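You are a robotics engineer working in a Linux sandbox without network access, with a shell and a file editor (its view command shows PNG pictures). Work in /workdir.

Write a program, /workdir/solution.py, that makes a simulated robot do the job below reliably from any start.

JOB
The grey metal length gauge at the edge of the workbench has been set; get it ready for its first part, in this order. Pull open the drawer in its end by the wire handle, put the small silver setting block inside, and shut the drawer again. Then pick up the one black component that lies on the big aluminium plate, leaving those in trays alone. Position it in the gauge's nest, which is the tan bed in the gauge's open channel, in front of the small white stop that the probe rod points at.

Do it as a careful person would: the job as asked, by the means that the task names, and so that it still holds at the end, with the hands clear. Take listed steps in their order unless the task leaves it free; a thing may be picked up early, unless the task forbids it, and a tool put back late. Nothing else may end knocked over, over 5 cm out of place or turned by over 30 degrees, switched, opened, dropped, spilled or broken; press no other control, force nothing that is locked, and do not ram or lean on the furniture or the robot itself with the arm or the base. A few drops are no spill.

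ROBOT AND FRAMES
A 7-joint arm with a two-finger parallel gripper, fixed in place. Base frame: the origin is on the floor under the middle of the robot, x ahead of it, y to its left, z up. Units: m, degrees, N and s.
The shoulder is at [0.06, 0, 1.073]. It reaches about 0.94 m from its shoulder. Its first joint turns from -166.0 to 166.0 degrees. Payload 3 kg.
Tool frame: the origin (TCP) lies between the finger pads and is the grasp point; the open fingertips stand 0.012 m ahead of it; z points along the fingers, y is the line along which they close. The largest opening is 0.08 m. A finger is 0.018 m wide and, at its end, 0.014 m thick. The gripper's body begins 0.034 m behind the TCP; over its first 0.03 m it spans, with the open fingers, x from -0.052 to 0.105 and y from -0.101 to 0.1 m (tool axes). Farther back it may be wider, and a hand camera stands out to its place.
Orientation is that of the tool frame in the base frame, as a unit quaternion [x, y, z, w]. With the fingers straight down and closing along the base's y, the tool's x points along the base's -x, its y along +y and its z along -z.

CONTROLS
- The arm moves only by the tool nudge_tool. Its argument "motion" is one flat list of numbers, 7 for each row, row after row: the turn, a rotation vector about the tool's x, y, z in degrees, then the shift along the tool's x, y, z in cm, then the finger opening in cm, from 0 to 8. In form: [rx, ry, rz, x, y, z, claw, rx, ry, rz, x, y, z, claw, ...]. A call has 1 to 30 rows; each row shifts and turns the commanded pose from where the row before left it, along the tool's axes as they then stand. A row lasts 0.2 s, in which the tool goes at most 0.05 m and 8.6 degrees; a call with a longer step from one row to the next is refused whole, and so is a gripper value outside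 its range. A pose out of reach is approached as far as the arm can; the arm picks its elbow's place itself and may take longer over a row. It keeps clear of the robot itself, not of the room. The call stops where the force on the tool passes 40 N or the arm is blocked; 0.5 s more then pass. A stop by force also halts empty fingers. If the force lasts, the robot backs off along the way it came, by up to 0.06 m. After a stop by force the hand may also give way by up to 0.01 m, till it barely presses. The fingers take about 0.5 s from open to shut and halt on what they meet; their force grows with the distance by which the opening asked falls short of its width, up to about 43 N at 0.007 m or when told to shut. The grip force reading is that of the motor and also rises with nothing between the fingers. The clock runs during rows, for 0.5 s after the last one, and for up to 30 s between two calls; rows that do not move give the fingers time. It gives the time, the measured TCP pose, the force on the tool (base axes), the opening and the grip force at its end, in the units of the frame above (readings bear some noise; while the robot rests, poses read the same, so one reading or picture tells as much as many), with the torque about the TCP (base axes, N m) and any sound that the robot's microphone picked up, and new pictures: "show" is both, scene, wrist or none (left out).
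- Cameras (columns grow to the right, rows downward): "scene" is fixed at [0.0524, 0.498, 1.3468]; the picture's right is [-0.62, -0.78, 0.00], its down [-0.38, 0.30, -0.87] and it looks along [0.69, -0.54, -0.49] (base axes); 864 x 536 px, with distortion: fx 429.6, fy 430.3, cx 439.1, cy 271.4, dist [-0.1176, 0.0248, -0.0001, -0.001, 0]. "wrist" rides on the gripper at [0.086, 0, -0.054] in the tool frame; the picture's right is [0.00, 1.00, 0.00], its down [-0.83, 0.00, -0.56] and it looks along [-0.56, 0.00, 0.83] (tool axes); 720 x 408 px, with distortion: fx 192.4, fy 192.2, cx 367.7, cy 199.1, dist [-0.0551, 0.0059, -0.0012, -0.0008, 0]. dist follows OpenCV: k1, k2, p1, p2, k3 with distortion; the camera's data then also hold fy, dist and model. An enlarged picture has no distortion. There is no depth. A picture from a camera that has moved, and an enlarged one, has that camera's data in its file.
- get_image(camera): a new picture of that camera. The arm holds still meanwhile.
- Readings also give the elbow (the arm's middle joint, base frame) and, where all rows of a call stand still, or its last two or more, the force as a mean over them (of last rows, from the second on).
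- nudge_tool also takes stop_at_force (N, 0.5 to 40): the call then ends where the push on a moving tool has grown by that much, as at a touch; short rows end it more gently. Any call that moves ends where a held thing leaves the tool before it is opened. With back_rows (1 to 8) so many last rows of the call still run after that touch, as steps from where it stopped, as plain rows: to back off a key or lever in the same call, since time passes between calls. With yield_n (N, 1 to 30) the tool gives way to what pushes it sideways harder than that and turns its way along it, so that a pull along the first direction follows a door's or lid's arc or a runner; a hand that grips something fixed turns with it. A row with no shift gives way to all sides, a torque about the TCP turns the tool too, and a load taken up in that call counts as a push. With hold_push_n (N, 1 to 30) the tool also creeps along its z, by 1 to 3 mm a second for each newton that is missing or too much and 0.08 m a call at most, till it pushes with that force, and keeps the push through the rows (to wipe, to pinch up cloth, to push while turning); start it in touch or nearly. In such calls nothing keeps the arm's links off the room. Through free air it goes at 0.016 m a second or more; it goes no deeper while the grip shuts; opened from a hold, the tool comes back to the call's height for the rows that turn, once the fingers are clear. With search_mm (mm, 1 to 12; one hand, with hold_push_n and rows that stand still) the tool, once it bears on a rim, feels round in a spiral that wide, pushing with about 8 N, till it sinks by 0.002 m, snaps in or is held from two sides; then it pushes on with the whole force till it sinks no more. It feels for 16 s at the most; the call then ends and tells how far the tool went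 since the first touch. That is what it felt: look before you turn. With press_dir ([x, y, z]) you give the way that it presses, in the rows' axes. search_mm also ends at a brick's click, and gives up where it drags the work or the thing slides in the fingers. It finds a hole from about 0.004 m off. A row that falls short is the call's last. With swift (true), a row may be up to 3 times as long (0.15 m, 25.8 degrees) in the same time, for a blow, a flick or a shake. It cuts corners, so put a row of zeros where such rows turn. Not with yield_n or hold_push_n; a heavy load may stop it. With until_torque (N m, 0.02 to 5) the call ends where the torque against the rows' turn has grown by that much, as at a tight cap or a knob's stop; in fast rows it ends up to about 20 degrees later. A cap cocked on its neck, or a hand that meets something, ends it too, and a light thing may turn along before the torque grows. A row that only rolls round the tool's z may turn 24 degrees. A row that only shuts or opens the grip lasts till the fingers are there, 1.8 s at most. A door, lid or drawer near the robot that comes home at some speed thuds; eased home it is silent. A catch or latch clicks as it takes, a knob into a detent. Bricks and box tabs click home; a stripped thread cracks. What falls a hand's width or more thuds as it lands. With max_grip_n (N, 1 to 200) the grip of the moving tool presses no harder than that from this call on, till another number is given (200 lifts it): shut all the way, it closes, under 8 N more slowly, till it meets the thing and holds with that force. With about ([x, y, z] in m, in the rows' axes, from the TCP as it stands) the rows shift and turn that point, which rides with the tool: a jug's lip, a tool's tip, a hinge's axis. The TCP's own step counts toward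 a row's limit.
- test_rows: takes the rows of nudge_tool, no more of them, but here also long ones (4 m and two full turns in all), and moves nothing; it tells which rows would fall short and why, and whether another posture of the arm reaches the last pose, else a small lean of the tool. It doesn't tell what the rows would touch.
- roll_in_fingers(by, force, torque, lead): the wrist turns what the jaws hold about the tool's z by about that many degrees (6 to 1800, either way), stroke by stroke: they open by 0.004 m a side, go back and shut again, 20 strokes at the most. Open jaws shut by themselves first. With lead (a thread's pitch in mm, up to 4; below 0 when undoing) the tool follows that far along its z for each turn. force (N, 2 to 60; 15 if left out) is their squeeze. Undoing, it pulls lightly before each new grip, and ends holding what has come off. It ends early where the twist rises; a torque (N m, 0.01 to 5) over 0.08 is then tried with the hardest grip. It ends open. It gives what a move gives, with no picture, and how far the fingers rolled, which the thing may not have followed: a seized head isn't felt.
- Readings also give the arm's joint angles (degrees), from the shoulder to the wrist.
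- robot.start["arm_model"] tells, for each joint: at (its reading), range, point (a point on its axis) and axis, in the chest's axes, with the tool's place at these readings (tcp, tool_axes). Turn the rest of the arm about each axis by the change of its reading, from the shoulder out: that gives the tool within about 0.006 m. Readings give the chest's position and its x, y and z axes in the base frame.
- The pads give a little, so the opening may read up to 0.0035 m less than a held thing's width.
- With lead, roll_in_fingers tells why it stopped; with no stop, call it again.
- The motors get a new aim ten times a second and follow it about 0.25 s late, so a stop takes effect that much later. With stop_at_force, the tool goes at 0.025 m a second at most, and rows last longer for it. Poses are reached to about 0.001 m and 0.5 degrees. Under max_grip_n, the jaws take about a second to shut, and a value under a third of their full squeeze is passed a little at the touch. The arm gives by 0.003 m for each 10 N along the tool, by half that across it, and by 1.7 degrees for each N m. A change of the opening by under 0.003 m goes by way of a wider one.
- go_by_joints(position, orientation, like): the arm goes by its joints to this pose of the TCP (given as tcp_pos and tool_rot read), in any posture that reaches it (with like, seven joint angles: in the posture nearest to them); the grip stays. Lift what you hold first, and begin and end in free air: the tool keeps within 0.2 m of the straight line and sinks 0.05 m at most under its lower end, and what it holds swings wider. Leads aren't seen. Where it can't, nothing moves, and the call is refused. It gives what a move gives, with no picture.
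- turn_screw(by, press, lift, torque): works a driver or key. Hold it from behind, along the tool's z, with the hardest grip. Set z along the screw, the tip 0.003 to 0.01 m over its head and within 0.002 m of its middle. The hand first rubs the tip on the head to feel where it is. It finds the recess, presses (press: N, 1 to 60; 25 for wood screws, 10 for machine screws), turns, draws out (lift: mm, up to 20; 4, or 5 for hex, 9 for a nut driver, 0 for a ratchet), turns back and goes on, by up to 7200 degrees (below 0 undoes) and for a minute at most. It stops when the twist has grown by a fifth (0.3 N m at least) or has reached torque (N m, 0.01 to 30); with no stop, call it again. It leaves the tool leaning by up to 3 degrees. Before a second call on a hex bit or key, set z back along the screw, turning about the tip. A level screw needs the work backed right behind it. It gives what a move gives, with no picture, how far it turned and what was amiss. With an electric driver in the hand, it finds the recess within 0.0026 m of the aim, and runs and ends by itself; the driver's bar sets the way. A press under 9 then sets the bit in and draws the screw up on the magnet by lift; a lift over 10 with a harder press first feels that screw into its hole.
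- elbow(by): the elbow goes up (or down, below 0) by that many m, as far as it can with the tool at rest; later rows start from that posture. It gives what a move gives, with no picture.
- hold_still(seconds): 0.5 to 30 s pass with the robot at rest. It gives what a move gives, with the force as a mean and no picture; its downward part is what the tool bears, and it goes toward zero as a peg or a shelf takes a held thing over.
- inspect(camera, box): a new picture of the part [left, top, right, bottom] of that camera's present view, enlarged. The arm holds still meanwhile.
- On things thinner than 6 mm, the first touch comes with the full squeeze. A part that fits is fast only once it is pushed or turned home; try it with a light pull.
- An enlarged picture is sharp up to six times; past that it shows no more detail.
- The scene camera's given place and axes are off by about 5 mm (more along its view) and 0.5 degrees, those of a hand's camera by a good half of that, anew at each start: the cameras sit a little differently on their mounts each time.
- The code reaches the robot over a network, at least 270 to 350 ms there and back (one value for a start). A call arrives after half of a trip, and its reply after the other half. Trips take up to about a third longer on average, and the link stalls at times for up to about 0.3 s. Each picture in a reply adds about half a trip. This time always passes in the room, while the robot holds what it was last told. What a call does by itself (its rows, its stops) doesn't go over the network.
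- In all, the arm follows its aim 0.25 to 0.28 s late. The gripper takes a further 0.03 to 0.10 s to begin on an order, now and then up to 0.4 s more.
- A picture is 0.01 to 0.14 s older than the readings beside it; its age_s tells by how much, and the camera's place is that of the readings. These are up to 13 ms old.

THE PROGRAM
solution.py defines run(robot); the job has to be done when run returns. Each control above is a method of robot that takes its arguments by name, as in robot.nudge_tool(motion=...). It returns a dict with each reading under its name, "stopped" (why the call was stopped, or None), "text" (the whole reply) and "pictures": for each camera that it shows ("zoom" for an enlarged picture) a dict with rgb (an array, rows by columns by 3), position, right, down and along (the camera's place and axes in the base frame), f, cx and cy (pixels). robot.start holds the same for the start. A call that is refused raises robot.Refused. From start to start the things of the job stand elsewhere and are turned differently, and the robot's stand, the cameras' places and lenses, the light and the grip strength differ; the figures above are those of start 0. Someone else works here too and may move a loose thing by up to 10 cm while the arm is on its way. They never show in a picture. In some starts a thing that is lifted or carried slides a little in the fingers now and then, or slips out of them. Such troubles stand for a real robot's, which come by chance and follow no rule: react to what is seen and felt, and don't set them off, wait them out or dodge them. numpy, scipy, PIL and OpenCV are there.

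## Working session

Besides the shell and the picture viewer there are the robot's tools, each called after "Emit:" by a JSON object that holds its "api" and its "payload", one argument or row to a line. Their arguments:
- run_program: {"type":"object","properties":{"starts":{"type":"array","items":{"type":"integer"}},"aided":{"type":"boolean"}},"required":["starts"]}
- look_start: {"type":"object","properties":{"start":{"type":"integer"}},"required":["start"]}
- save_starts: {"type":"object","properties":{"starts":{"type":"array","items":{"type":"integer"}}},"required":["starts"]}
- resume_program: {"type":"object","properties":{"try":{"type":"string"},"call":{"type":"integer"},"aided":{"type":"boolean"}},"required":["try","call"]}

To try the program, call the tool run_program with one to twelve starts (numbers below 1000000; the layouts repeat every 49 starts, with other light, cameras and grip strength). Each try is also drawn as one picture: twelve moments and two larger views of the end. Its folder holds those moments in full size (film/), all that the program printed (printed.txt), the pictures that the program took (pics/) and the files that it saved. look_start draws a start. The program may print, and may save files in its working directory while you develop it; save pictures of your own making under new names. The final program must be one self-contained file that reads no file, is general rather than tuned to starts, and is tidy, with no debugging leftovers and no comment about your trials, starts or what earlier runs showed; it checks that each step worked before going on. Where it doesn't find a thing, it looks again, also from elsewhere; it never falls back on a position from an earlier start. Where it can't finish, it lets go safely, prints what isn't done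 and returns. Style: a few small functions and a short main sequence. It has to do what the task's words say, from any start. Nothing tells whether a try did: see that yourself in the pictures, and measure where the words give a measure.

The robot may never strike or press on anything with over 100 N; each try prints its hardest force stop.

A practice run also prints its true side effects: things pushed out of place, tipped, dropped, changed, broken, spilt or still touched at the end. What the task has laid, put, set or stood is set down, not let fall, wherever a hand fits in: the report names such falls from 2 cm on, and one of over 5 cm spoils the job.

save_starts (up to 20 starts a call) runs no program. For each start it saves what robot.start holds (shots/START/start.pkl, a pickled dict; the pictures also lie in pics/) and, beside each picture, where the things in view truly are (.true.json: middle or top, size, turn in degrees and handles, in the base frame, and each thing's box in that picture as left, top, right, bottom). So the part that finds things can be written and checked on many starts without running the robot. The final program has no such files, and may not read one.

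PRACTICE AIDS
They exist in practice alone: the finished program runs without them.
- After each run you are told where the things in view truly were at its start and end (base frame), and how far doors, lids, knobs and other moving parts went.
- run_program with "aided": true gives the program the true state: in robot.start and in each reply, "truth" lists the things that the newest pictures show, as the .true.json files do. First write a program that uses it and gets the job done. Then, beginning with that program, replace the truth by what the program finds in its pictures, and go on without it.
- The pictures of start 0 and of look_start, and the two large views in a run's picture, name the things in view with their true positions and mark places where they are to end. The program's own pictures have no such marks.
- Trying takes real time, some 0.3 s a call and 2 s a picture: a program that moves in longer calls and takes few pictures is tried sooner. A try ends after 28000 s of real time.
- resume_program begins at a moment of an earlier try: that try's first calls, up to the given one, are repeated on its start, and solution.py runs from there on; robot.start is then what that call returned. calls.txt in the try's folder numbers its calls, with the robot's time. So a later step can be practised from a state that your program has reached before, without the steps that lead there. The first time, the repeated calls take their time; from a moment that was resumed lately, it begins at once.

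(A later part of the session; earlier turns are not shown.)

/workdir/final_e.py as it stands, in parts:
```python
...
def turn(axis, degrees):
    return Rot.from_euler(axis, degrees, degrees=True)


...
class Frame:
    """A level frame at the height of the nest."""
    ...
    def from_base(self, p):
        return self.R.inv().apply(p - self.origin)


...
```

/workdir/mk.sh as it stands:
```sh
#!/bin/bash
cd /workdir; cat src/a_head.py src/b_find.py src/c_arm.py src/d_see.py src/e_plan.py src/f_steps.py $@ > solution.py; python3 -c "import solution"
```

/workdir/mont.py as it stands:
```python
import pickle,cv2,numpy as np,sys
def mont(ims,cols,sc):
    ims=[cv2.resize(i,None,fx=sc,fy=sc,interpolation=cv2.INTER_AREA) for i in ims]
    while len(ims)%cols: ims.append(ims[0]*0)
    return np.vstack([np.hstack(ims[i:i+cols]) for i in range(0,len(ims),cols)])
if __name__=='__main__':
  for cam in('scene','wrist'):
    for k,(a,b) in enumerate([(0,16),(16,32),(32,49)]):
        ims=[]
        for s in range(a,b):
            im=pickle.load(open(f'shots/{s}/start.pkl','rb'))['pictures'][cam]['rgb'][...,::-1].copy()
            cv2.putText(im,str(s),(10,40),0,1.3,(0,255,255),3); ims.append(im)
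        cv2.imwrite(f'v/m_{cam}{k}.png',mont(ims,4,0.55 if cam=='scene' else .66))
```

Emit:
{"api": "run_program", "payload": {
  "starts": [8002,8006,8011,8015,8018,8024,8027,8031,8036,8039,8043,8048]
}}

```text
start 8002: the program ran to its end; ended at 209 s after 98 calls; force stops 0; side effects: none; picture: runs/077_start8002/film.png
truly, at the start (base frame, m): gauge drawer middle [0.331, 0.504, 0.79], slid to 0.0 (shut 0.0, open 0.15); setting block middle [0.366, 0.47, 0.837], turned 154.0 degrees; gauge drawer tray top [0.331, 0.49, 0.778], turned 90.0 degrees; finished component middle [0.453, 0.794, 0.868], turned -104.0 degrees; gauge nest top [0.355, 0.7, 0.832], turned 90.0 degrees; bench power switch middle [0.567, 0.114, 0.84], turned to 90.0 degrees (shut 0.0, open 90.0); nip button middle [0.567, 0.167, 0.837], slid to -0.0 (shut 0.0, open 0.004); gauge button middle [0.567, 0.217, 0.837], slid to -0.0 (shut 0.0, open 0.004); reset button middle [0.567, 0.266, 0.837], slid to -0.0 (shut 0.0, open 0.004); ink pad middle [0.69, 0.155, 0.788], turned 90.0 degrees; parts scale tare button middle [0.686, 0.005, 0.799], slid to -0.0 (shut 0.0, open 0.002); parts scale middle [0.6, -0.05, 0.789], turned 90.0 degrees; raw component middle [0.68, 0.313, 0.787], turned 93.0 degrees
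truly, at the end (base frame, m): gauge drawer middle [0.331, 0.504, 0.79], slid to -0.0 (shut 0.0, open 0.15); finished component middle [0.356, 0.702, 0.835], turned 180.0 degrees; gauge nest top [0.355, 0.7, 0.832], turned 90.0 degrees; steel rod middle [0.336, 0.621, 0.836], turned 90.0 degrees; gauge probe middle [0.355, 0.781, 0.836], slid to -0.0 (shut 0.0, open 0.036); nylon shim middle [0.318, 0.859, 0.902], turned 90.0 degrees; thin air tube middle [0.246, 0.702, 0.821]; nylon shim middle [0.318, 0.869, 0.902], turned 90.0 degrees; long nylon shim middle [0.358, 0.883, 0.902], turned 90.0 degrees; finished component middle [0.489, 0.601, 0.824], turned 90.0 degrees; finished component middle [0.488, 0.634, 0.807], turned 89.0 degrees; finished component middle [0.446, 0.568, 0.807], turned 91.0 degrees; finished component middle [0.489, 0.568, 0.824], turned 89.0 degrees; finished component middle [0.532, 0.634, 0.824], turned 91.0 degrees; blister tray middle [0.552, 0.568, 0.839], turned 90.0 degrees; finished component middle [0.488, 0.502, 0.824], turned 89.0 degrees
truly, parts that move: gauge drawer slides from 0 (shut) to 150 (open) mm: 0 at the start, 0 to 129 on the way, -0 at the end; bench power switch turns from 0 (shut) to 90 (open) degrees: 90 at the start, 90 to 90 on the way, 90 at the end; nip button slides from 0 (shut) to 4 (open) mm: -0 at the start, -0 to -0 on the way, -0 at the end; gauge button slides from 0 (shut) to 4 (open) mm: -0 at the start, -0 to -0 on the way, -0 at the end; reset button slides from 0 (shut) to 4 (open) mm: -0 at the start, -0 to -0 on the way, -0 at the end; parts scale tare button slides from 0 (shut) to 2 (open) mm: -0 at the start, -0 to -0 on the way, -0 at the end; gauge probe slides from 0 (shut) to 36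 (open) mm: -0 at the start, -0 to -0 on the way, -0 at the end; second far bristle tips slides from 0 (shut) to 28 (open) mm: -0 at the start, -0 to -0 on the way, -0 at the end

start 8006: the program ran to its end; ended at 168 s after 84 calls; force stops 0; side effects: none; picture: runs/077_start8006/film.png
truly, at the start (base frame, m): gauge drawer middle [0.231, 0.554, 0.79], slid to 0.0 (shut 0.0, open 0.15); setting block middle [0.225, 0.62, 0.837], turned 87.0 degrees; gauge drawer tray top [0.231, 0.54, 0.778], turned 90.0 degrees; finished component middle [0.389, 0.737, 0.868], turned -56.0 degrees; gauge nest top [0.255, 0.75, 0.832], turned 90.0 degrees; finished component middle [0.388, 0.552, 0.824], turned 89.0 degrees; finished component middle [0.346, 0.585, 0.824], turned 90.0 degrees; finished component middle [0.389, 0.585, 0.824], turned 91.0 degrees; finished component middle [0.431, 0.552, 0.824], turned 91.0 degrees; finished component middle [0.474, 0.553, 0.841], turned 89.0 degrees; first far bristle tips middle [0.554, 0.6, 0.928], slid to -0.0 (shut 0.0, open 0.028); finished component middle [0.346, 0.585, 0.807], turned 90.0 degrees; finished component middle [0.432, 0.585, 0.824], turned 88.0 degrees; finished component middle [0.389, 0.618, 0.824], turned 89.0 degrees; second far bristle tips middle [0.548, 0.631, 0.928], slid to -0.0 (shut 0.0, open 0.028); reset button middle [0.467, 0.316, 0.837], slid to -0.0 (shut 0.0, open 0.004)
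truly, at the end (base frame, m): gauge drawer middle [0.231, 0.554, 0.79], slid to -0.0 (shut 0.0, open 0.15); finished component middle [0.255, 0.75, 0.835], turned 0.0 degrees; gauge nest top [0.255, 0.75, 0.832], turned 90.0 degrees; steel rod middle [0.235, 0.671, 0.836], turned 90.0 degrees; gauge probe middle [0.255, 0.831, 0.836], slid to -0.0 (shut 0.0, open 0.036); nylon shim middle [0.218, 0.909, 0.902], turned 90.0 degrees; thin air tube middle [0.146, 0.752, 0.821]; nylon shim middle [0.218, 0.919, 0.902], turned 90.0 degrees; long nylon shim middle [0.258, 0.933, 0.902], turned 90.0 degrees; finished component middle [0.389, 0.651, 0.824], turned 90.0 degrees; finished component middle [0.388, 0.684, 0.807], turned 89.0 degrees; finished component middle [0.346, 0.618, 0.807], turned 91.0 degrees; finished component middle [0.389, 0.618, 0.824], turned 89.0 degrees; finished component middle [0.432, 0.684, 0.824], turned 91.0 degrees; blister tray middle [0.452, 0.618, 0.839], turned 90.0 degrees; blister tray middle [0.453, 0.618, 0.822], turned 90.0 degrees
truly, parts that move: gauge drawer slides from 0 (shut) to 150 (open) mm: 0 at the start, 0 to 130.7 on the way, -0 at the end; first far bristle tips slides from 0 (shut) to 28 (open) mm: -0 at the start, -0 to -0 on the way, -0 at the end; second far bristle tips slides from 0 (shut) to 28 (open) mm: -0 at the start, -0 to -0 on the way, -0 at the end; reset button slides from 0 (shut) to 4 (open) mm: -0 at the start, -0 to -0 on the way, -0 at the end; gauge button slides from 0 (shut) to 4 (open) mm: -0 at the start, -0 to -0 on the way, -0 at the end; nip button slides from 0 (shut) to 4 (open) mm: -0 at the start, -0 to -0 on the way, -0 at the end; bench power switch turns from 0 (shut) to 90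 (open) degrees: 90 at the start, 90 to 90 on the way, 90 at the end; gauge probe slides from 0 (shut) to 36 (open) mm: -0 at the start, -0 to -0 on the way, -0 at the end

start 8011: the program ran to its end; ended at 151 s after 72 calls; force stops 0; side effects: none; picture: runs/077_start8011/film.png
truly, at the start (base frame, m): gauge drawer middle [0.193, -0.449, 0.79], slid to 0.0 (shut 0.0, open 0.15); setting block middle [0.165, -0.452, 0.837], turned -5.0 degrees; gauge drawer tray top [0.183, -0.439, 0.778], turned -45.0 degrees; finished component middle [0.234, -0.786, 0.868], turned 104.0 degrees; gauge nest top [0.315, -0.605, 0.832], turned -45.0 degrees; nip button middle [-0.212, -0.378, 0.837], slid to -0.0 (shut 0.0, open 0.004); bench power switch middle [-0.249, -0.34, 0.84], turned to 90.0 degrees (shut 0.0, open 90.0); gauge button middle [-0.177, -0.413, 0.837], slid to -0.0 (shut 0.0, open 0.004); reset button middle [-0.142, -0.447, 0.837], slid to -0.0 (shut 0.0, open 0.004); ink pad middle [-0.308, -0.456, 0.788], turned -45.0 degrees; parts scale tare button middle [-0.411, -0.347, 0.799], slid to -0.0 (shut 0.0, open 0.002); raw component middle [-0.189, -0.561, 0.787], turned -42.0 degrees; parts scale middle [-0.389, -0.247, 0.789], turned -45.0 degrees; raw component middle [-0.145, -0.59, 0.787], turned -45.0 degrees; raw component middle [-0.226, -0.598, 0.787], turned -38.0 degrees; parts tray middle [-0.166, -0.612, 0.786], turned -45.0 degrees
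truly, at the end (base frame, m): finished component middle [0.316, -0.606, 0.835], turned -136.0 degrees; gauge nest top [0.315, -0.605, 0.832], turned -45.0 degrees; steel rod middle [0.273, -0.535, 0.836], turned -45.0 degrees; gauge probe middle [0.372, -0.662, 0.836], slid to -0.0 (shut 0.0, open 0.036); nylon shim middle [0.453, -0.691, 0.902], turned -45.0 degrees; thin air tube middle [0.393, -0.528, 0.821]; nylon shim middle [0.46, -0.698, 0.902], turned -45.0 degrees; long nylon shim middle [0.442, -0.736, 0.902], turned -45.0 degrees; finished component middle [0.15, -0.629, 0.824], turned -45.0 degrees; finished component middle [0.174, -0.652, 0.807], turned -46.0 degrees; finished component middle [0.157, -0.575, 0.807], turned -44.0 degrees; finished component middle [0.127, -0.606, 0.824], turned -46.0 degrees; finished component middle [0.143, -0.683, 0.824], turned -44.0 degrees; blister tray middle [0.082, -0.651, 0.839], turned -45.0 degrees; blister tray middle [0.081, -0.651, 0.822], turned -45.0 degrees; finished component middle [0.113, -0.713, 0.807], turned -44.0 degrees
truly, parts that move: gauge drawer slides from 0 (shut) to 150 (open) mm: 0 at the start, 0 to 131.3 on the way, -0 at the end; nip button slides from 0 (shut) to 4 (open) mm: -0 at the start, -0 to -0 on the way, -0 at the end; bench power switch turns from 0 (shut) to 90 (open) degrees: 90 at the start, 90 to 90 on the way, 90 at the end; gauge button slides from 0 (shut) to 4 (open) mm: -0 at the start, -0 to -0 on the way, -0 at the end; reset button slides from 0 (shut) to 4 (open) mm: -0 at the start, -0 to -0 on the way, -0 at the end; parts scale tare button slides from 0 (shut) to 2 (open) mm: -0 at the start, -0 to -0 on the way, -0 at the end; gauge probe slides from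 0 (shut) to 36 (open) mm: -0 at the start, -0 to -0 on the way, -0 at the end; second far bristle tips slides from 0 (shut) to 28 (open) mm: -0 at the start, -0 to -0 on the way, -0 at the end

start 8015: the program ran to its end; ended at 150 s after 72 calls; force stops 0; side effects: none; picture: runs/077_start8015/film.png
truly, at the start (base frame, m): gauge drawer middle [0.131, 0.504, 0.79], slid to 0.0 (shut 0.0, open 0.15); setting block middle [0.164, 0.494, 0.837], turned 61.0 degrees; gauge drawer tray top [0.131, 0.49, 0.778], turned 90.0 degrees; finished component middle [0.355, 0.785, 0.868], turned -148.0 degrees; gauge nest top [0.155, 0.7, 0.832], turned 90.0 degrees; reset button middle [0.367, 0.266, 0.837], slid to -0.0 (shut 0.0, open 0.004); first far bristle tips middle [0.454, 0.55, 0.928], slid to -0.0 (shut 0.0, open 0.028); second left bristle tips middle [0.482, 0.535, 0.928], slid to -0.0 (shut 0.0, open 0.028); finished component middle [0.374, 0.503, 0.841], turned 89.0 degrees; gauge button middle [0.367, 0.217, 0.837], slid to -0.0 (shut 0.0, open 0.004); second far bristle tips middle [0.448, 0.581, 0.928], slid to -0.0 (shut 0.0, open 0.028); finished component middle [0.288, 0.502, 0.824], turned 89.0 degrees; finished component middle [0.331, 0.502, 0.824], turned 91.0 degrees; first far bristle tuft middle [0.454, 0.55, 0.895], turned to -0.0 degrees (shut 0.0, open 50.0); far nipper jaw middle [0.483, 0.582, 0.951], turned to 7.0 degrees (shut 0.0, open 7.0); finished component middle [0.417, 0.503, 0.841], turned 90.0 degrees
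truly, at the end (base frame, m): gauge drawer middle [0.131, 0.504, 0.79], slid to -0.0 (shut 0.0, open 0.15); finished component middle [0.154, 0.698, 0.835], turned 180.0 degrees; gauge nest top [0.155, 0.7, 0.832], turned 90.0 degrees; steel rod middle [0.135, 0.621, 0.836], turned 90.0 degrees; gauge probe middle [0.155, 0.781, 0.836], slid to -0.0 (shut 0.0, open 0.036); thin air tube middle [0.045, 0.702, 0.821]; long nylon shim middle [0.157, 0.883, 0.902], turned 90.0 degrees; finished component middle [0.289, 0.601, 0.824], turned 90.0 degrees; finished component middle [0.288, 0.634, 0.807], turned 89.0 degrees; finished component middle [0.245, 0.568, 0.807], turned 91.0 degrees; finished component middle [0.245, 0.535, 0.824], turned 90.0 degrees; finished component middle [0.288, 0.568, 0.824], turned 89.0 degrees; finished component middle [0.332, 0.634, 0.824], turned 91.0 degrees; finished component middle [0.288, 0.535, 0.824], turned 91.0 degrees; blister tray middle [0.352, 0.569, 0.839], turned 90.0 degrees; finished component middle [0.288, 0.502, 0.824], turned 89.0 degrees
truly, parts that move: gauge drawer slides from 0 (shut) to 150 (open) mm: 0 at the start, 0 to 131.5 on the way, -0 at the end; reset button slides from 0 (shut) to 4 (open) mm: -0 at the start, -0 to -0 on the way, -0 at the end; first far bristle tips slides from 0 (shut) to 28 (open) mm: -0 at the start, -0 to -0 on the way, -0 at the end; second left bristle tips slides from 0 (shut) to 28 (open) mm: -0 at the start, -0 to -0 on the way, -0 at the end; gauge button slides from 0 (shut) to 4 (open) mm: -0 at the start, -0 to -0 on the way, -0 at the end; second far bristle tips slides from 0 (shut) to 28 (open) mm: -0 at the start, -0 to -0 on the way, -0 at the end; first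 far bristle tuft turns from 0 (shut) to 50 (open) degrees: -0 at the start, -0 to -0 on the way, -0 at the end; far nipper jaw turns from 0 (shut) to 7 (open) degrees: 7 at the start, 7 to 7 on the way, 7 at the end

start 8018: the program ran to its end; ended at 173 s after 85 calls; force stops 0; side effects: part loose tipped; picture: runs/077_start8018/film.png
truly, at the start (base frame, m): gauge drawer middle [0.263, -0.52, 0.79], slid to 0.0 (shut 0.0, open 0.15); setting block middle [0.33, -0.537, 0.837], turned 55.0 degrees; finished component middle [0.241, -0.821, 0.868], turned -121.0 degrees; gauge nest top [0.386, -0.675, 0.832], turned -45.0 degrees; finished component middle [0.151, -0.63, 0.824], turned -46.0 degrees; finished component middle [0.205, -0.623, 0.824], turned -45.0 degrees; reset button middle [-0.071, -0.518, 0.837], slid to -0.0 (shut 0.0, open 0.004); finished component middle [0.205, -0.622, 0.807], turned -45.0 degrees; finished component middle [0.174, -0.653, 0.824], turned -44.0 degrees; finished component middle [0.121, -0.66, 0.824], turned -44.0 degrees; gauge button middle [-0.106, -0.484, 0.837], slid to -0.0 (shut 0.0, open 0.004); finished component middle [0.091, -0.691, 0.841], turned -46.0 degrees; finished component middle [0.228, -0.646, 0.807], turned -44.0 degrees; finished component middle [0.144, -0.683, 0.824], turned -47.0 degrees; finished component middle [0.198, -0.676, 0.824], turned -46.0 degrees; steel rod middle [0.344, -0.606, 0.836], turned -45.0 degrees
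truly, at the end (base frame, m): gauge drawer middle [0.263, -0.52, 0.79], slid to 0.0 (shut 0.0, open 0.15); second far bristle tips middle [0.094, -0.798, 0.928], slid to -0.0 (shut 0.0, open 0.028); far nipper jaw middle [0.07, -0.823, 0.951], turned to 7.0 degrees (shut 0.0, open 7.0); second far bristle tuft middle [0.094, -0.798, 0.895], turned to -0.0 degrees (shut 0.0, open 50.0); near nipper jaw middle [0.063, -0.831, 0.951], turned to 7.0 degrees (shut 0.0, open 7.0); finished component middle [0.214, -0.753, 0.824], turned -44.0 degrees; first far bristle tips middle [0.068, -0.78, 0.928], slid to -0.0 (shut 0.0, open 0.028); finished component middle [0.124, -0.845, 0.841], turned -46.0 degrees; finished component middle [0.184, -0.784, 0.807], turned -44.0 degrees; first far bristle tuft middle [0.068, -0.78, 0.895], turned to -0.0 degrees (shut 0.0, open 50.0); finished component middle [0.101, -0.821, 0.841], turned -43.0 degrees; blister tray middle [0.153, -0.722, 0.839], turned -45.0 degrees; second near bristle tips middle [0.037, -0.865, 0.927], slid to -0.0 (shut 0.0, open 0.028); finished component middle [0.183, -0.784, 0.79], turned -46.0 degrees; second left bristle tips middle [0.037, -0.79, 0.928], slid to -0.0 (shut 0.0, open 0.028); finished component middle [0.153, -0.814, 0.79], turned -43.0 degrees
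truly, parts that move: gauge drawer slides from 0 (shut) to 150 (open) mm: 0 at the start, 0 to 131.3 on the way, 0 at the end; reset button slides from 0 (shut) to 4 (open) mm: -0 at the start, -0 to -0 on the way, -0 at the end; gauge button slides from 0 (shut) to 4 (open) mm: -0 at the start, -0 to -0 on the way, -0 at the end; nip button slides from 0 (shut) to 4 (open) mm: -0 at the start, -0 to -0 on the way, -0 at the end; bench power switch turns from 0 (shut) to 90 (open) degrees: 90 at the start, 90 to 90 on the way, 90 at the end; gauge probe slides from 0 (shut) to 36 (open) mm: -0 at the start, -0 to -0 on the way, -0 at the end; second far bristle tips slides from 0 (shut) to 28 (open) mm: -0 at the start, -0 to -0 on the way, -0 at the end; far nipper jaw turns from 0 (shut) to 7 (open) degrees: 7 at the start, 7 to 7 on the way, 7 at the end
Not done: put the component in the nest. Reason: the component was not found.

start 8024: the program ran to its end; ended at 170 s after 85 calls; force stops 0; side effects: none; picture: runs/077_start8024/film.png
truly, at the start (base frame, m): gauge drawer middle [0.181, 0.504, 0.79], slid to 0.0 (shut 0.0, open 0.15); setting block middle [0.192, 0.537, 0.837], turned -106.0 degrees; gauge drawer tray top [0.181, 0.49, 0.778], turned 90.0 degrees; finished component middle [0.363, 0.818, 0.868], turned -3.0 degrees; gauge nest top [0.205, 0.7, 0.832], turned 90.0 degrees; nip button middle [0.417, 0.167, 0.837], slid to -0.0 (shut 0.0, open 0.004); bench power switch middle [0.417, 0.114, 0.84], turned to 90.0 degrees (shut 0.0, open 90.0); gauge button middle [0.417, 0.217, 0.837], slid to -0.0 (shut 0.0, open 0.004); reset button middle [0.417, 0.266, 0.837], slid to -0.0 (shut 0.0, open 0.004); ink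 pad middle [0.54, 0.155, 0.788], turned 90.0 degrees; raw component middle [0.53, 0.313, 0.787], turned 93.0 degrees; parts scale tare button middle [0.536, 0.005, 0.799], slid to -0.0 (shut 0.0, open 0.002); parts scale middle [0.45, -0.05, 0.789], turned 90.0 degrees; raw component middle [0.52, 0.365, 0.787], turned 90.0 degrees; raw component middle [0.582, 0.313, 0.787], turned 97.0 degrees; parts tray middle [0.55, 0.365, 0.786], turned 90.0 degrees
truly, at the end (base frame, m): finished component middle [0.205, 0.701, 0.835], turned 0.0 degrees; gauge nest top [0.205, 0.7, 0.832], turned 90.0 degrees; steel rod middle [0.185, 0.621, 0.836], turned 90.0 degrees; gauge probe middle [0.205, 0.781, 0.836], slid to -0.0 (shut 0.0, open 0.036); thin air tube middle [0.096, 0.702, 0.821]; finished component middle [0.339, 0.601, 0.824], turned 90.0 degrees; finished component middle [0.338, 0.634, 0.807], turned 89.0 degrees; finished component middle [0.296, 0.568, 0.807], turned 91.0 degrees; finished component middle [0.339, 0.568, 0.824], turned 89.0 degrees; finished component middle [0.382, 0.634, 0.824], turned 91.0 degrees; finished component middle [0.339, 0.535, 0.824], turned 91.0 degrees; blister tray middle [0.402, 0.568, 0.839], turned 90.0 degrees; finished component middle [0.338, 0.502, 0.824], turned 89.0 degrees; finished component middle [0.382, 0.535, 0.824], turned 88.0 degrees; blister tray middle [0.403, 0.568, 0.822], turned 90.0 degrees; finished component middle [0.424, 0.634, 0.807], turned 91.0 degrees
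truly, parts that move: gauge drawer slides from 0 (shut) to 150 (open) mm: 0 at the start, 0 to 129.6 on the way, -0 at the end; nip button slides from 0 (shut) to 4 (open) mm: -0 at the start, -0 to -0 on the way, -0 at the end; bench power switch turns from 0 (shut) to 90 (open) degrees: 90 at the start, 90 to 90 on the way, 90 at the end; gauge button slides from 0 (shut) to 4 (open) mm: -0 at the start, -0 to -0 on the way, -0 at the end; reset button slides from 0 (shut) to 4 (open) mm: -0 at the start, -0 to -0 on the way, -0 at the end; parts scale tare button slides from 0 (shut) to 2 (open) mm: -0 at the start, -0 to -0 on the way, -0 at the end; gauge probe slides from 0 (shut) to 36 (open) mm: -0 at the start, -0 to -0 on the way, -0 at the end; second far bristle tips slides from 0 (shut) to 28 (open) mm: -0 at the start, -0 to -0 on the way, -0 at the end

start 8027: the program ran to its end; ended at 153 s after 72 calls; force stops 0; side effects: none; picture: runs/077_start8027/film.png
truly, at the start (base frame, m): gauge drawer middle [0.231, 0.404, 0.79], slid to 0.0 (shut 0.0, open 0.15); setting block middle [0.271, 0.399, 0.837], turned 126.0 degrees; gauge drawer tray top [0.231, 0.39, 0.778], turned 90.0 degrees; finished component middle [0.536, 0.699, 0.868], turned -32.0 degrees; gauge nest top [0.255, 0.6, 0.832], turned 90.0 degrees; reset button middle [0.467, 0.166, 0.837], slid to -0.0 (shut 0.0, open 0.004); finished component middle [0.388, 0.402, 0.824], turned 89.0 degrees; finished component middle [0.474, 0.403, 0.841], turned 89.0 degrees; finished component middle [0.431, 0.402, 0.824], turned 91.0 degrees; gauge button middle [0.467, 0.117, 0.837], slid to -0.0 (shut 0.0, open 0.004); finished component middle [0.389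, 0.435, 0.824], turned 91.0 degrees; first far bristle tips middle [0.554, 0.45, 0.928], slid to -0.0 (shut 0.0, open 0.028); finished component middle [0.346, 0.435, 0.824], turned 90.0 degrees; finished component middle [0.517, 0.403, 0.841], turned 90.0 degrees; finished component middle [0.432, 0.435, 0.824], turned 88.0 degrees; second left bristle tips middle [0.583, 0.435, 0.928], slid to -0.0 (shut 0.0, open 0.028)
truly, at the end (base frame, m): finished component middle [0.256, 0.598, 0.835], turned 0.0 degrees; gauge nest top [0.255, 0.6, 0.832], turned 90.0 degrees; steel rod middle [0.235, 0.521, 0.836], turned 90.0 degrees; gauge probe middle [0.255, 0.681, 0.836], slid to -0.0 (shut 0.0, open 0.036); thin air tube middle [0.146, 0.602, 0.821]; long nylon shim middle [0.258, 0.783, 0.902], turned 90.0 degrees; finished component middle [0.389, 0.501, 0.824], turned 90.0 degrees; finished component middle [0.388, 0.534, 0.807], turned 89.0 degrees; finished component middle [0.346, 0.468, 0.807], turned 91.0 degrees; finished component middle [0.389, 0.468, 0.824], turned 89.0 degrees; finished component middle [0.432, 0.534, 0.824], turned 91.0 degrees; blister tray middle [0.452, 0.468, 0.839], turned 90.0 degrees; blister tray middle [0.453, 0.468, 0.822], turned 90.0 degrees; finished component middle [0.474, 0.534, 0.807], turned 91.0 degrees; blister tray middle [0.453, 0.468, 0.805], turned 90.0 degrees; finished component middle [0.474, 0.501, 0.807], turned 90.0 degrees
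truly, parts that move: gauge drawer slides from 0 (shut) to 150 (open) mm: 0 at the start, 0 to 131.5 on the way, -0 at the end; reset button slides from 0 (shut) to 4 (open) mm: -0 at the start, -0 to -0 on the way, -0 at the end; gauge button slides from 0 (shut) to 4 (open) mm: -0 at the start, -0 to -0 on the way, -0 at the end; first far bristle tips slides from 0 (shut) to 28 (open) mm: -0 at the start, -0 to -0 on the way, -0 at the end; second left bristle tips slides from 0 (shut) to 28 (open) mm: -0 at the start, -0 to -0 on the way, -0 at the end; nip button slides from 0 (shut) to 4 (open) mm: -0 at the start, -0 to -0 on the way, -0 at the end; bench power switch turns from 0 (shut) to 90 (open) degrees: 90 at the start, 90 to 90 on the way, 90 at the end; gauge probe slides from 0 (shut) to 36 (open) mm: -0 at the start, -0 to -0 on the way, -0 at the end

start 8031: the program ran to its end; ended at 156 s after 72 calls; force stops 0; side effects: none; picture: runs/077_start8031/film.png
truly, at the start (base frame, m): gauge drawer middle [0.373, 0.237, 0.79], slid to 0.0 (shut 0.0, open 0.15); setting block middle [0.332, 0.269, 0.837], turned 75.0 degrees; finished component middle [0.305, 0.581, 0.868], turned 63.0 degrees; gauge nest top [0.251, 0.392, 0.832], turned 135.0 degrees; steel rod middle [0.293, 0.323, 0.836], turned 135.0 degrees; finished component middle [0.432, 0.34, 0.824], turned 135.0 degrees; finished component middle [0.432, 0.34, 0.807], turned 135.0 degrees; finished component middle [0.485, 0.347, 0.824], turned 134.0 degrees; finished component middle [0.462, 0.37, 0.824], turned 136.0 degrees; finished component middle [0.409, 0.363, 0.807], turned 136.0 degrees; finished component middle [0.439, 0.394, 0.824], turned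 134.0 degrees; finished component middle [0.416, 0.417, 0.824], turned 135.0 degrees; finished component middle [0.516, 0.377, 0.824], turned 136.0 degrees; finished component middle [0.493, 0.4, 0.824], turned 133.0 degrees; blister tray middle [0.484, 0.439, 0.839], turned 135.0 degrees; finished component middle [0.546, 0.408, 0.841], turned 134.0 degrees
truly, at the end (base frame, m): gauge drawer middle [0.373, 0.237, 0.79], slid to -0.0 (shut 0.0, open 0.15); finished component middle [0.252, 0.392, 0.835], turned 46.0 degrees; gauge nest top [0.251, 0.392, 0.832], turned 135.0 degrees; steel rod middle [0.293, 0.323, 0.836], turned 135.0 degrees; gauge probe middle [0.194, 0.45, 0.836], slid to -0.0 (shut 0.0, open 0.036); thin air tube middle [0.173, 0.316, 0.821]; long nylon shim middle [0.124, 0.524, 0.902], turned 135.0 degrees; finished component middle [0.416, 0.417, 0.824], turned 135.0 degrees; finished component middle [0.392, 0.44, 0.807], turned 134.0 degrees; finished component middle [0.409, 0.363, 0.807], turned 136.0 degrees; finished component middle [0.432, 0.34, 0.824], turned 135.0 degrees; finished component middle [0.439, 0.394, 0.824], turned 134.0 degrees; finished component middle [0.423, 0.471, 0.824], turned 136.0 degrees; finished component middle [0.432, 0.34, 0.807], turned 135.0 degrees; finished component middle [0.462, 0.37, 0.824], turned 136.0 degrees; blister tray middle [0.484, 0.439, 0.839], turned 135.0 degrees
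truly, parts that move: gauge drawer slides from 0 (shut) to 150 (open) mm: 0 at the start, 0 to 131.5 on the way, -0 at the end; reset button slides from 0 (shut) to 4 (open) mm: -0 at the start, -0 to -0 on the way, -0 at the end; gauge button slides from 0 (shut) to 4 (open) mm: -0 at the start, -0 to -0 on the way, -0 at the end; nip button slides from 0 (shut) to 4 (open) mm: -0 at the start, -0 to -0 on the way, -0 at the end; bench power switch turns from 0 (shut) to 90 (open) degrees: 90 at the start, 90 to 90 on the way, 90 at the end; gauge probe slides from 0 (shut) to 36 (open) mm: -0 at the start, -0 to -0 on the way, -0 at the end; second far bristle tips slides from 0 (shut) to 28 (open) mm: -0 at the start, -0 to -0 on the way, -0 at the end; second far bristle tuft turns from 0 (shut) to 50 (open) degrees: -0 at the start, -0 to -0 on the way, -0 at the end

start 8036: the program ran to its end; ended at 185 s after 87 calls; force stops 0; side effects: none; picture: runs/077_start8036/film.png
truly, at the start (base frame, m): gauge drawer middle [0.554, -0.231, 0.79], slid to 0.0 (shut 0.0, open 0.15); setting block middle [0.495, -0.251, 0.837], turned -6.0 degrees; finished component middle [0.814, -0.371, 0.868], turned -36.0 degrees; gauge nest top [0.75, -0.255, 0.832], turned 0.0 degrees
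truly, at the end (base frame, m): gauge drawer middle [0.554, -0.231, 0.79], slid to 0.0 (shut 0.0, open 0.15); finished component middle [0.75, -0.255, 0.835], turned -92.0 degrees; gauge nest top [0.75, -0.255, 0.832], turned 0.0 degrees; steel rod middle [0.671, -0.236, 0.836], turned 0.0 degrees; gauge probe middle [0.831, -0.255, 0.836], slid to -0.0 (shut 0.0, open 0.036); thin air tube middle [0.752, -0.146, 0.821]; finished component middle [0.651, -0.389, 0.824], turned 0.0 degrees; finished component middle [0.684, -0.388, 0.807], turned -1.0 degrees; finished component middle [0.618, -0.346, 0.807], turned 1.0 degrees; finished component middle [0.585, -0.346, 0.824], turned 0.0 degrees; finished component middle [0.618, -0.389, 0.824], turned -1.0 degrees; finished component middle [0.684, -0.432, 0.824], turned 1.0 degrees; finished component middle [0.585, -0.346, 0.807], turned 0.0 degrees; finished component middle [0.585, -0.389, 0.824], turned 1.0 degrees; blister tray middle [0.618, -0.452, 0.839], turned 0.0 degrees; finished component middle [0.552, -0.388, 0.824], turned -1.0 degrees
truly, parts that move: gauge drawer slides from 0 (shut) to 150 (open) mm: 0 at the start, 0 to 130.6 on the way, 0 at the end; reset button slides from 0 (shut) to 4 (open) mm: -0 at the start, -0 to -0 on the way, -0 at the end; gauge button slides from 0 (shut) to 4 (open) mm: -0 at the start, -0 to -0 on the way, -0 at the end; nip button slides from 0 (shut) to 4 (open) mm: -0 at the start, -0 to -0 on the way, -0 at the end; bench power switch turns from 0 (shut) to 90 (open) degrees: 90 at the start, 90 to 90 on the way, 90 at the end; gauge probe slides from 0 (shut) to 36 (open) mm: -0 at the start, -0 to -0 on the way, -0 at the end; second far bristle tips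 slides from 0 (shut) to 28 (open) mm: -0 at the start, -0 to -0 on the way, -0 at the end

start 8039: the program ran to its end; ended at 193 s after 89 calls; force stops 0; side effects: none; picture: runs/077_start8039/film.png
truly, at the start (base frame, m): gauge drawer middle [0.454, -0.381, 0.79], slid to 0.0 (shut 0.0, open 0.15); setting block middle [0.409, -0.361, 0.837], turned 107.0 degrees; gauge drawer tray top [0.44, -0.381, 0.778], turned 0.0 degrees; finished component middle [0.712, -0.62, 0.868], turned -85.0 degrees; gauge nest top [0.65, -0.405, 0.832], turned 0.0 degrees; thin air tube middle [0.652, -0.296, 0.821]; steel rod middle [0.571, -0.386, 0.836], turned 0.0 degrees; nylon shim middle [0.809, -0.368, 0.902], turned 0.0 degrees; nylon shim middle [0.819, -0.368, 0.902], turned 0.0 degrees; gauge probe middle [0.731, -0.405, 0.836], slid to -0.0 (shut 0.0, open 0.036)
truly, at the end (base frame, m): gauge drawer middle [0.454, -0.381, 0.79], slid to -0.0 (shut 0.0, open 0.15); finished component middle [0.65, -0.406, 0.835], turned -89.0 degrees; gauge nest top [0.65, -0.405, 0.832], turned 0.0 degrees; steel rod middle [0.571, -0.386, 0.836], turned 0.0 degrees; gauge probe middle [0.731, -0.405, 0.836], slid to -0.0 (shut 0.0, open 0.036); thin air tube middle [0.652, -0.296, 0.821]; long nylon shim middle [0.833, -0.408, 0.902], turned 0.0 degrees; finished component middle [0.551, -0.539, 0.824], turned 0.0 degrees; finished component middle [0.584, -0.538, 0.807], turned -1.0 degrees; finished component middle [0.518, -0.496, 0.807], turned 1.0 degrees; finished component middle [0.485, -0.496, 0.824], turned 0.0 degrees; finished component middle [0.518, -0.539, 0.824], turned -1.0 degrees; finished component middle [0.584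, -0.582, 0.824], turned 1.0 degrees; finished component middle [0.485, -0.496, 0.807], turned 0.0 degrees; finished component middle [0.485, -0.539, 0.824], turned 1.0 degrees; blister tray middle [0.518, -0.602, 0.839], turned 0.0 degrees
truly, parts that move: gauge drawer slides from 0 (shut) to 150 (open) mm: 0 at the start, 0 to 129.7 on the way, -0 at the end; gauge probe slides from 0 (shut) to 36 (open) mm: -0 at the start, -0 to -0 on the way, -0 at the end; reset button slides from 0 (shut) to 4 (open) mm: -0 at the start, -0 to -0 on the way, -0 at the end; gauge button slides from 0 (shut) to 4 (open) mm: -0 at the start, -0 to -0 on the way, -0 at the end; nip button slides from 0 (shut) to 4 (open) mm: -0 at the start, -0 to -0 on the way, -0 at the end; bench power switch turns from 0 (shut) to 90 (open) degrees: 90 at the start, 90 to 90 on the way, 90 at the end; second far bristle tips slides from 0 (shut) to 28 (open) mm: -0 at the start, -0 to -0 on the way, -0 at the end; second far bristle tuft turns from 0 (shut) to 50 (open) degrees: -0 at the start, -0 to -0 on the way, -0 at the end

start 8043: the program ran to its end; ended at 211 s after 97 calls; force stops 0; side effects: none; picture: runs/077_start8043/film.png
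truly, at the start (base frame, m): gauge drawer middle [0.481, 0.354, 0.79], slid to 0.0 (shut 0.0, open 0.15); setting block middle [0.505, 0.289, 0.837], turned -91.0 degrees; finished component middle [0.732, 0.542, 0.868], turned 62.0 degrees; gauge nest top [0.505, 0.55, 0.832], turned 90.0 degrees; thin air tube middle [0.396, 0.552, 0.821]; steel rod middle [0.485, 0.471, 0.836], turned 90.0 degrees; gauge probe middle [0.505, 0.631, 0.836], slid to -0.0 (shut 0.0, open 0.036); long nylon shim middle [0.508, 0.733, 0.902], turned 90.0 degrees; finished component middle [0.596, 0.385, 0.824], turned 90.0 degrees; finished component middle [0.596, 0.418, 0.807], turned 91.0 degrees; finished component middle [0.596, 0.385, 0.807], turned 90.0 degrees; finished component middle [0.639, 0.451, 0.824], turned 90.0 degrees; finished component middle [0.639, 0.418, 0.824], turned 89.0 degrees; finished component middle [0.639, 0.385, 0.824], turned 91.0 degrees; finished component middle [0.638, 0.484, 0.807], turned 89.0 degrees; finished component middle [0.638, 0.352, 0.824], turned 89.0 degrees
truly, at the end (base frame, m): gauge drawer middle [0.481, 0.354, 0.79], slid to -0.0 (shut 0.0, open 0.15); finished component middle [0.505, 0.551, 0.835], turned 0.0 degrees; gauge nest top [0.505, 0.55, 0.832], turned 90.0 degrees; steel rod middle [0.485, 0.471, 0.836], turned 90.0 degrees; gauge probe middle [0.505, 0.631, 0.836], slid to -0.0 (shut 0.0, open 0.036); thin air tube middle [0.396, 0.552, 0.821]; long nylon shim middle [0.508, 0.733, 0.902], turned 90.0 degrees; finished component middle [0.639, 0.451, 0.824], turned 90.0 degrees; finished component middle [0.638, 0.484, 0.807], turned 89.0 degrees; finished component middle [0.596, 0.418, 0.807], turned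 91.0 degrees; finished component middle [0.596, 0.385, 0.824], turned 90.0 degrees; finished component middle [0.639, 0.418, 0.824], turned 89.0 degrees; finished component middle [0.682, 0.484, 0.824], turned 91.0 degrees; finished component middle [0.596, 0.385, 0.807], turned 90.0 degrees; finished component middle [0.639, 0.385, 0.824], turned 91.0 degrees; blister tray middle [0.702, 0.418, 0.839], turned 90.0 degrees
truly, parts that move: gauge drawer slides from 0 (shut) to 150 (open) mm: 0 at the start, 0 to 129.1 on the way, -0 at the end; gauge probe slides from 0 (shut) to 36 (open) mm: -0 at the start, -0 to -0 on the way, -0 at the end; reset button slides from 0 (shut) to 4 (open) mm: -0 at the start, -0 to -0 on the way, -0 at the end; gauge button slides from 0 (shut) to 4 (open) mm: -0 at the start, -0 to -0 on the way, -0 at the end; nip button slides from 0 (shut) to 4 (open) mm: -0 at the start, -0 to -0 on the way, -0 at the end; bench power switch turns from 0 (shut) to 90 (open) degrees: 90 at the start, 90 to 90 on the way, 90 at the end; second far bristle tips slides from 0 (shut) to 28 (open) mm: -0 at the start, -0 to -0 on the way, -0 at the end; far nipper jaw turns from 0 (shut) to 7 (open) degrees: 7 at the start, 7 to 7 on the way, 7 at the end

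start 8048: the program ran to its end; ended at 257 s after 109 calls; force stops 0; side effects: none; picture: runs/077_start8048/film.png
truly, at the start (base frame, m): gauge drawer middle [0.193, -0.59, 0.79], slid to 0.0 (shut 0.0, open 0.15); setting block middle [0.258, -0.565, 0.837], turned -32.0 degrees; finished component middle [0.323, -0.877, 0.868], turned 89.0 degrees; gauge nest top [0.315, -0.746, 0.832], turned -45.0 degrees
truly, at the end (base frame, m): gauge drawer middle [0.193, -0.59, 0.79], slid to -0.0 (shut 0.0, open 0.15); finished component middle [0.317, -0.746, 0.835], turned 45.0 degrees; gauge nest top [0.315, -0.746, 0.832], turned -45.0 degrees; steel rod middle [0.273, -0.676, 0.836], turned -45.0 degrees; gauge probe middle [0.372, -0.803, 0.836], slid to -0.0 (shut 0.0, open 0.036); thin air tube middle [0.393, -0.67, 0.821]; long nylon shim middle [0.442, -0.877, 0.902], turned -45.0 degrees; finished component middle [0.15, -0.771, 0.824], turned -45.0 degrees; finished component middle [0.174, -0.793, 0.807], turned -46.0 degrees; finished component middle [0.157, -0.716, 0.807], turned -44.0 degrees; finished component middle [0.134, -0.693, 0.824], turned -45.0 degrees; finished component middle [0.127, -0.747, 0.824], turned -46.0 degrees; finished component middle [0.143, -0.824, 0.824], turned -44.0 degrees; finished component middle [0.104, -0.724, 0.824], turned -44.0 degrees; blister tray middle [0.082, -0.793, 0.839], turned -45.0 degrees; finished component middle [0.081, -0.7, 0.824], turned -46.0 degrees
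truly, parts that move: gauge drawer slides from 0 (shut) to 150 (open) mm: 0 at the start, 0 to 131.9 on the way, -0 at the end; reset button slides from 0 (shut) to 4 (open) mm: -0 at the start, -0 to -0 on the way, -0 at the end; gauge button slides from 0 (shut) to 4 (open) mm: -0 at the start, -0 to -0 on the way, -0 at the end; nip button slides from 0 (shut) to 4 (open) mm: -0 at the start, -0 to -0 on the way, -0 at the end; bench power switch turns from 0 (shut) to 90 (open) degrees: 90 at the start, 90 to 90 on the way, 90 at the end; gauge probe slides from 0 (shut) to 36 (open) mm: -0 at the start, -0 to -0 on the way, -0 at the end; second far bristle tips slides from 0 (shut) to 28 (open) mm: -0 at the start, -0 to -0 on the way, -0 at the end
```

```bash
cd /workdir; sed -n '50,90p' runs/077_start8018/calls.txt | tr '\n' ';'; python3 - <<'EOF'
import glob,cv2,os
from mont import mont
z=sorted(glob.glob('runs/077_start8018/pics/*_zoom.png'))[6:]
ims=[]
for f in z:
    im=cv2.resize(cv2.imread(f),(640,362)); cv2.putText(im,os.path.basename(f)[:3],(5,22),0,.7,(0,255,255),2); ims.append(im)
cv2.imwrite('v/a.png',mont(ims,3,1))
EOF
```

```text
50 112.9 s nudge_tool;51 114.3 s nudge_tool;52 114.7 s inspect;53 116.3 s nudge_tool;54 118.6 s nudge_tool;55 119.0 s inspect;56 123.5 s nudge_tool;57 124.9 s nudge_tool;58 125.3 s inspect;59 127.6 s nudge_tool;60 131.0 s nudge_tool;61 132.4 s nudge_tool;62 133.6 s nudge_tool;63 137.2 s nudge_tool;64 138.2 s nudge_tool;65 140.3 s nudge_tool;66 143.2 s nudge_tool;67 144.3 s nudge_tool;68 145.5 s nudge_tool;69 146.8 s nudge_tool;70 148.4 s nudge_tool;71 149.9 s nudge_tool;72 150.2 s inspect;73 152.2 s nudge_tool;74 154.6 s nudge_tool;75 154.9 s inspect;76 158.2 s nudge_tool;77 158.5 s inspect;78 162.2 s nudge_tool;79 163.6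 s nudge_tool;80 163.9 s inspect;81 166.0 s nudge_tool;82 168.4 s nudge_tool;83 168.8 s inspect;84 171.9 s nudge_tool;85 172.2 s inspect;
```

View /workdir/v/a.png

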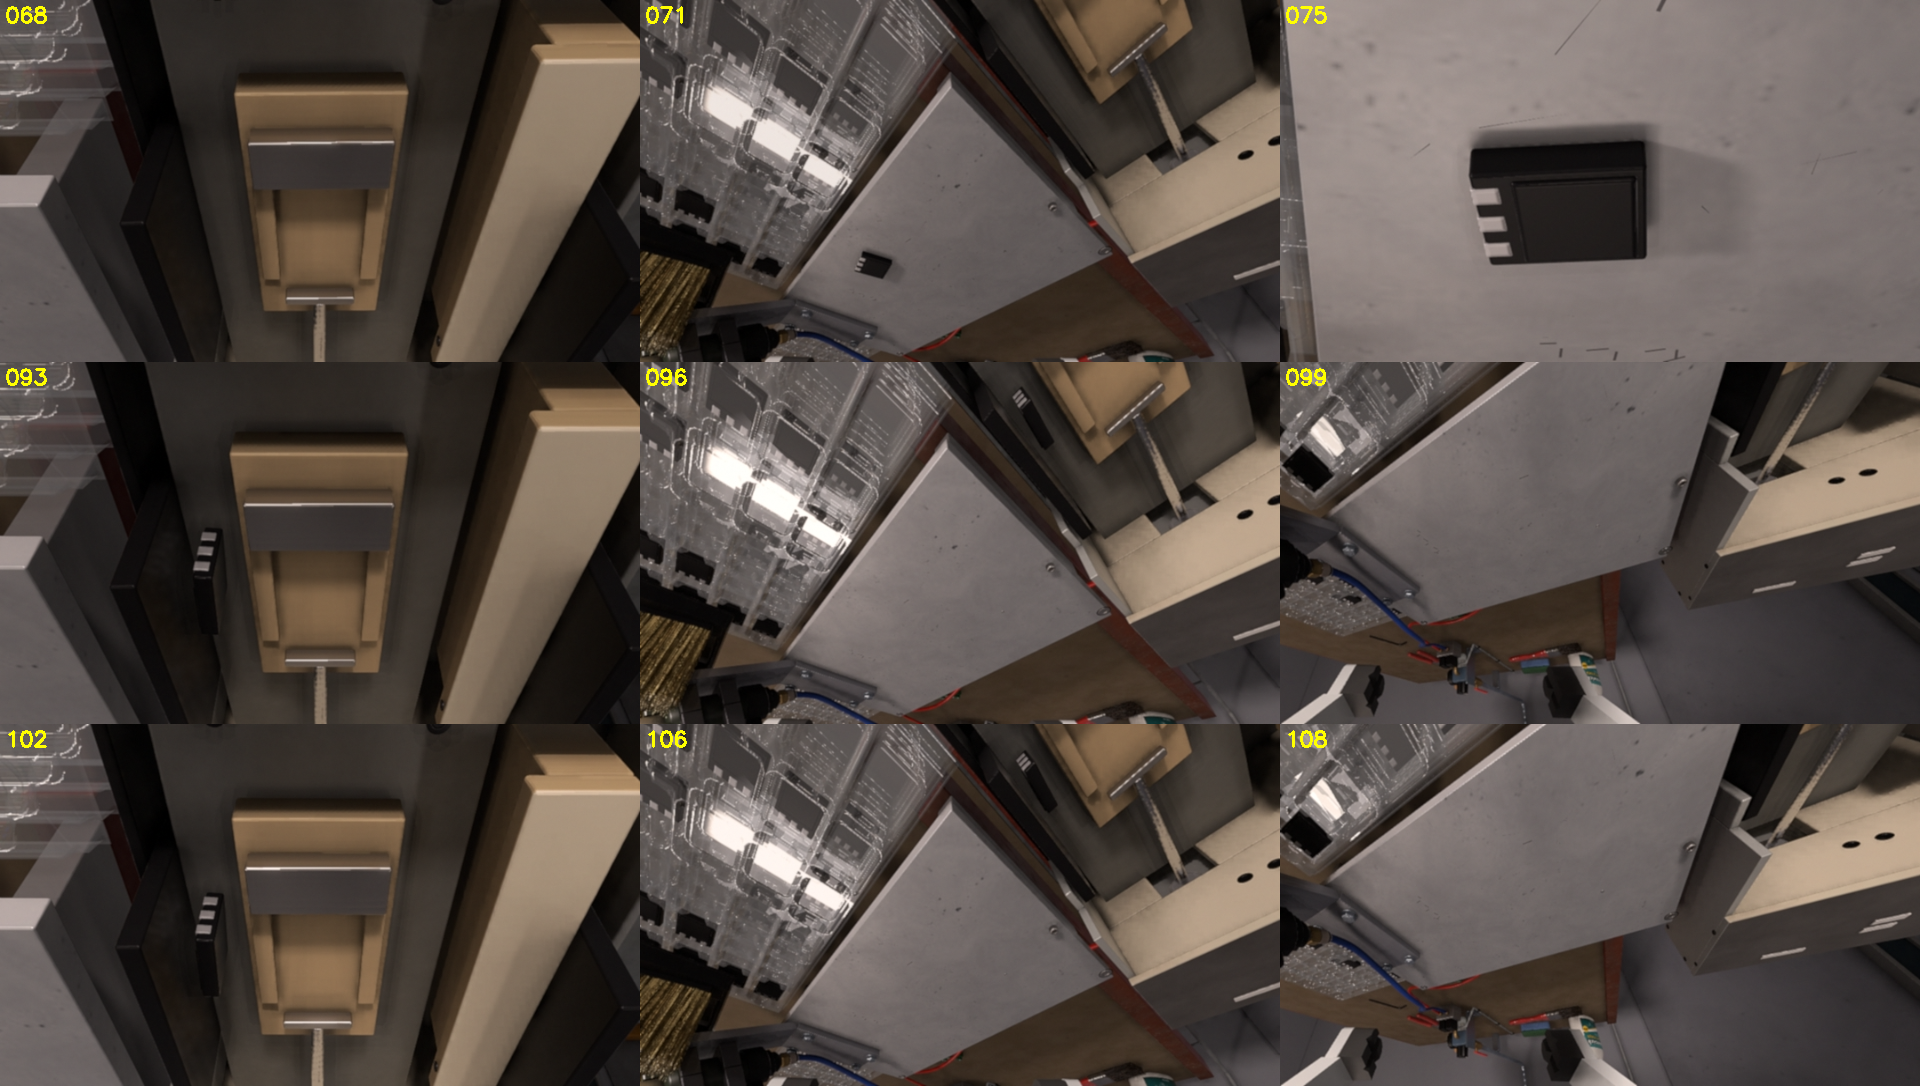

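```bash
cd /workdir && cat > src/x_txt.py <<'EOF'

def run(robot):
    s = robot.start
    F = Frame(386, -675, -45)
    print(s['stopped'], F.from_base(1000 * np.array(s['tcp_pos'])).round(1), (F.R.inv() * Rot.from_quat(s['tool_rot']) * turn('y', 180)).as_euler('ZYX', degrees=True).round(), s['contact_force'], s['gripper_width'])
    print(s['text'][:300])
EOF
./mk.sh src/x_txt.py
```

```text
(no output)
```

Emit:
{"api": "resume_program", "payload": {
  "try": "077_start8018",
  "call": 66
}}

```text
start 8018: the program ran to its end; ended at 143 s after 0 calls; force stops 0; side effects: part loose tipped; picture: runs/078_start8018/film.png
truly, at the start (base frame, m): gauge drawer middle [0.263, -0.52, 0.79], slid to 0.0 (shut 0.0, open 0.15); setting block middle [0.33, -0.537, 0.837], turned 55.0 degrees; finished component middle [0.241, -0.821, 0.868], turned -121.0 degrees; gauge nest top [0.386, -0.675, 0.832], turned -45.0 degrees; finished component middle [0.151, -0.63, 0.824], turned -46.0 degrees; finished component middle [0.205, -0.623, 0.824], turned -45.0 degrees; reset button middle [-0.071, -0.518, 0.837], slid to -0.0 (shut 0.0, open 0.004); finished component middle [0.205, -0.622, 0.807], turned -45.0 degrees; finished component middle [0.174, -0.653, 0.824], turned -44.0 degrees; finished component middle [0.121, -0.66, 0.824], turned -44.0 degrees; gauge button middle [-0.106, -0.484, 0.837], slid to -0.0 (shut 0.0, open 0.004); finished component middle [0.091, -0.691, 0.841], turned -46.0 degrees; finished component middle [0.228, -0.646, 0.807], turned -44.0 degrees; finished component middle [0.144, -0.683, 0.824], turned -47.0 degrees; finished component middle [0.198, -0.676, 0.824], turned -46.0 degrees; steel rod middle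 [0.344, -0.606, 0.836], turned -45.0 degrees
truly, at the end (base frame, m): gauge drawer middle [0.263, -0.52, 0.79], slid to 0.0 (shut 0.0, open 0.15); finished component middle [0.357, -0.697, 0.832], turned 44.0 degrees; gauge nest top [0.386, -0.675, 0.832], turned -45.0 degrees; gauge probe middle [0.443, -0.733, 0.836], slid to -0.0 (shut 0.0, open 0.036); steel rod middle [0.344, -0.606, 0.836], turned -45.0 degrees; thin air tube middle [0.464, -0.599, 0.821]; nylon shim middle [0.524, -0.761, 0.902], turned -45.0 degrees; finished component middle [0.245, -0.723, 0.807], turned -46.0 degrees; finished component middle [0.221, -0.7, 0.824], turned -45.0 degrees; finished component middle [0.228, -0.646, 0.807], turned -44.0 degrees; finished component middle [0.198, -0.676, 0.824], turned -46.0 degrees; finished component middle [0.214, -0.753, 0.824], turned -44.0 degrees; finished component middle [0.205, -0.623, 0.824], turned -45.0 degrees; finished component middle [0.174, -0.653, 0.824], turned -44.0 degrees; blister tray middle [0.153, -0.722, 0.839], turned -45.0 degrees; finished component middle [0.184, -0.784, 0.807], turned -44.0 degrees
truly, parts that move: gauge drawer slides from 0 (shut) to 150 (open) mm: 0 at the start, 0 to 131.3 on the way, 0 at the end; reset button slides from 0 (shut) to 4 (open) mm: -0 at the start, -0 to -0 on the way, -0 at the end; gauge button slides from 0 (shut) to 4 (open) mm: -0 at the start, -0 to -0 on the way, -0 at the end; nip button slides from 0 (shut) to 4 (open) mm: -0 at the start, -0 to -0 on the way, -0 at the end; bench power switch turns from 0 (shut) to 90 (open) degrees: 90 at the start, 90 to 90 on the way, 90 at the end; gauge probe slides from 0 (shut) to 36 (open) mm: -0 at the start, -0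 to -0 on the way, -0 at the end; second far bristle tips slides from 0 (shut) to 28 (open) mm: -0 at the start, -0 to -0 on the way, -0 at the end; far nipper jaw turns from 0 (shut) to 7 (open) degrees: 7 at the start, 7 to 7 on the way, 7 at the end
stopped in row 11: the held thing left the tool; the commanded pose is now the measured one [-0.5 -4.7 59.1] [ -0. -10.   3.] [1.1, 0.8, -0.2] 0.0
t: 143.2
tcp_pos: [0.3823, -0.678, 0.8911]
tool_rot: [0.382, 0.92, -0.012, 0.09]
contact_force: [1.1, 0.8, -0.2]
torque: [-0.03, -0.03, 0.03]
gripper_width: 0.0
finger_force: 22.0
joint angles: [-70.5, 43.4, 6.4, 83.7, 2.5, 44.6, -22.8]
elbow: [0.1605, -0.2574, 1.2458]
joints allow a turn about the
```

```bash
cd /workdir && ./mk.sh && md5sum solution.py final_e.py
```

```text
04059e59e31375cb8b645b3e4a252b14  solution.py
04059e59e31375cb8b645b3e4a252b14  final_e.py
```

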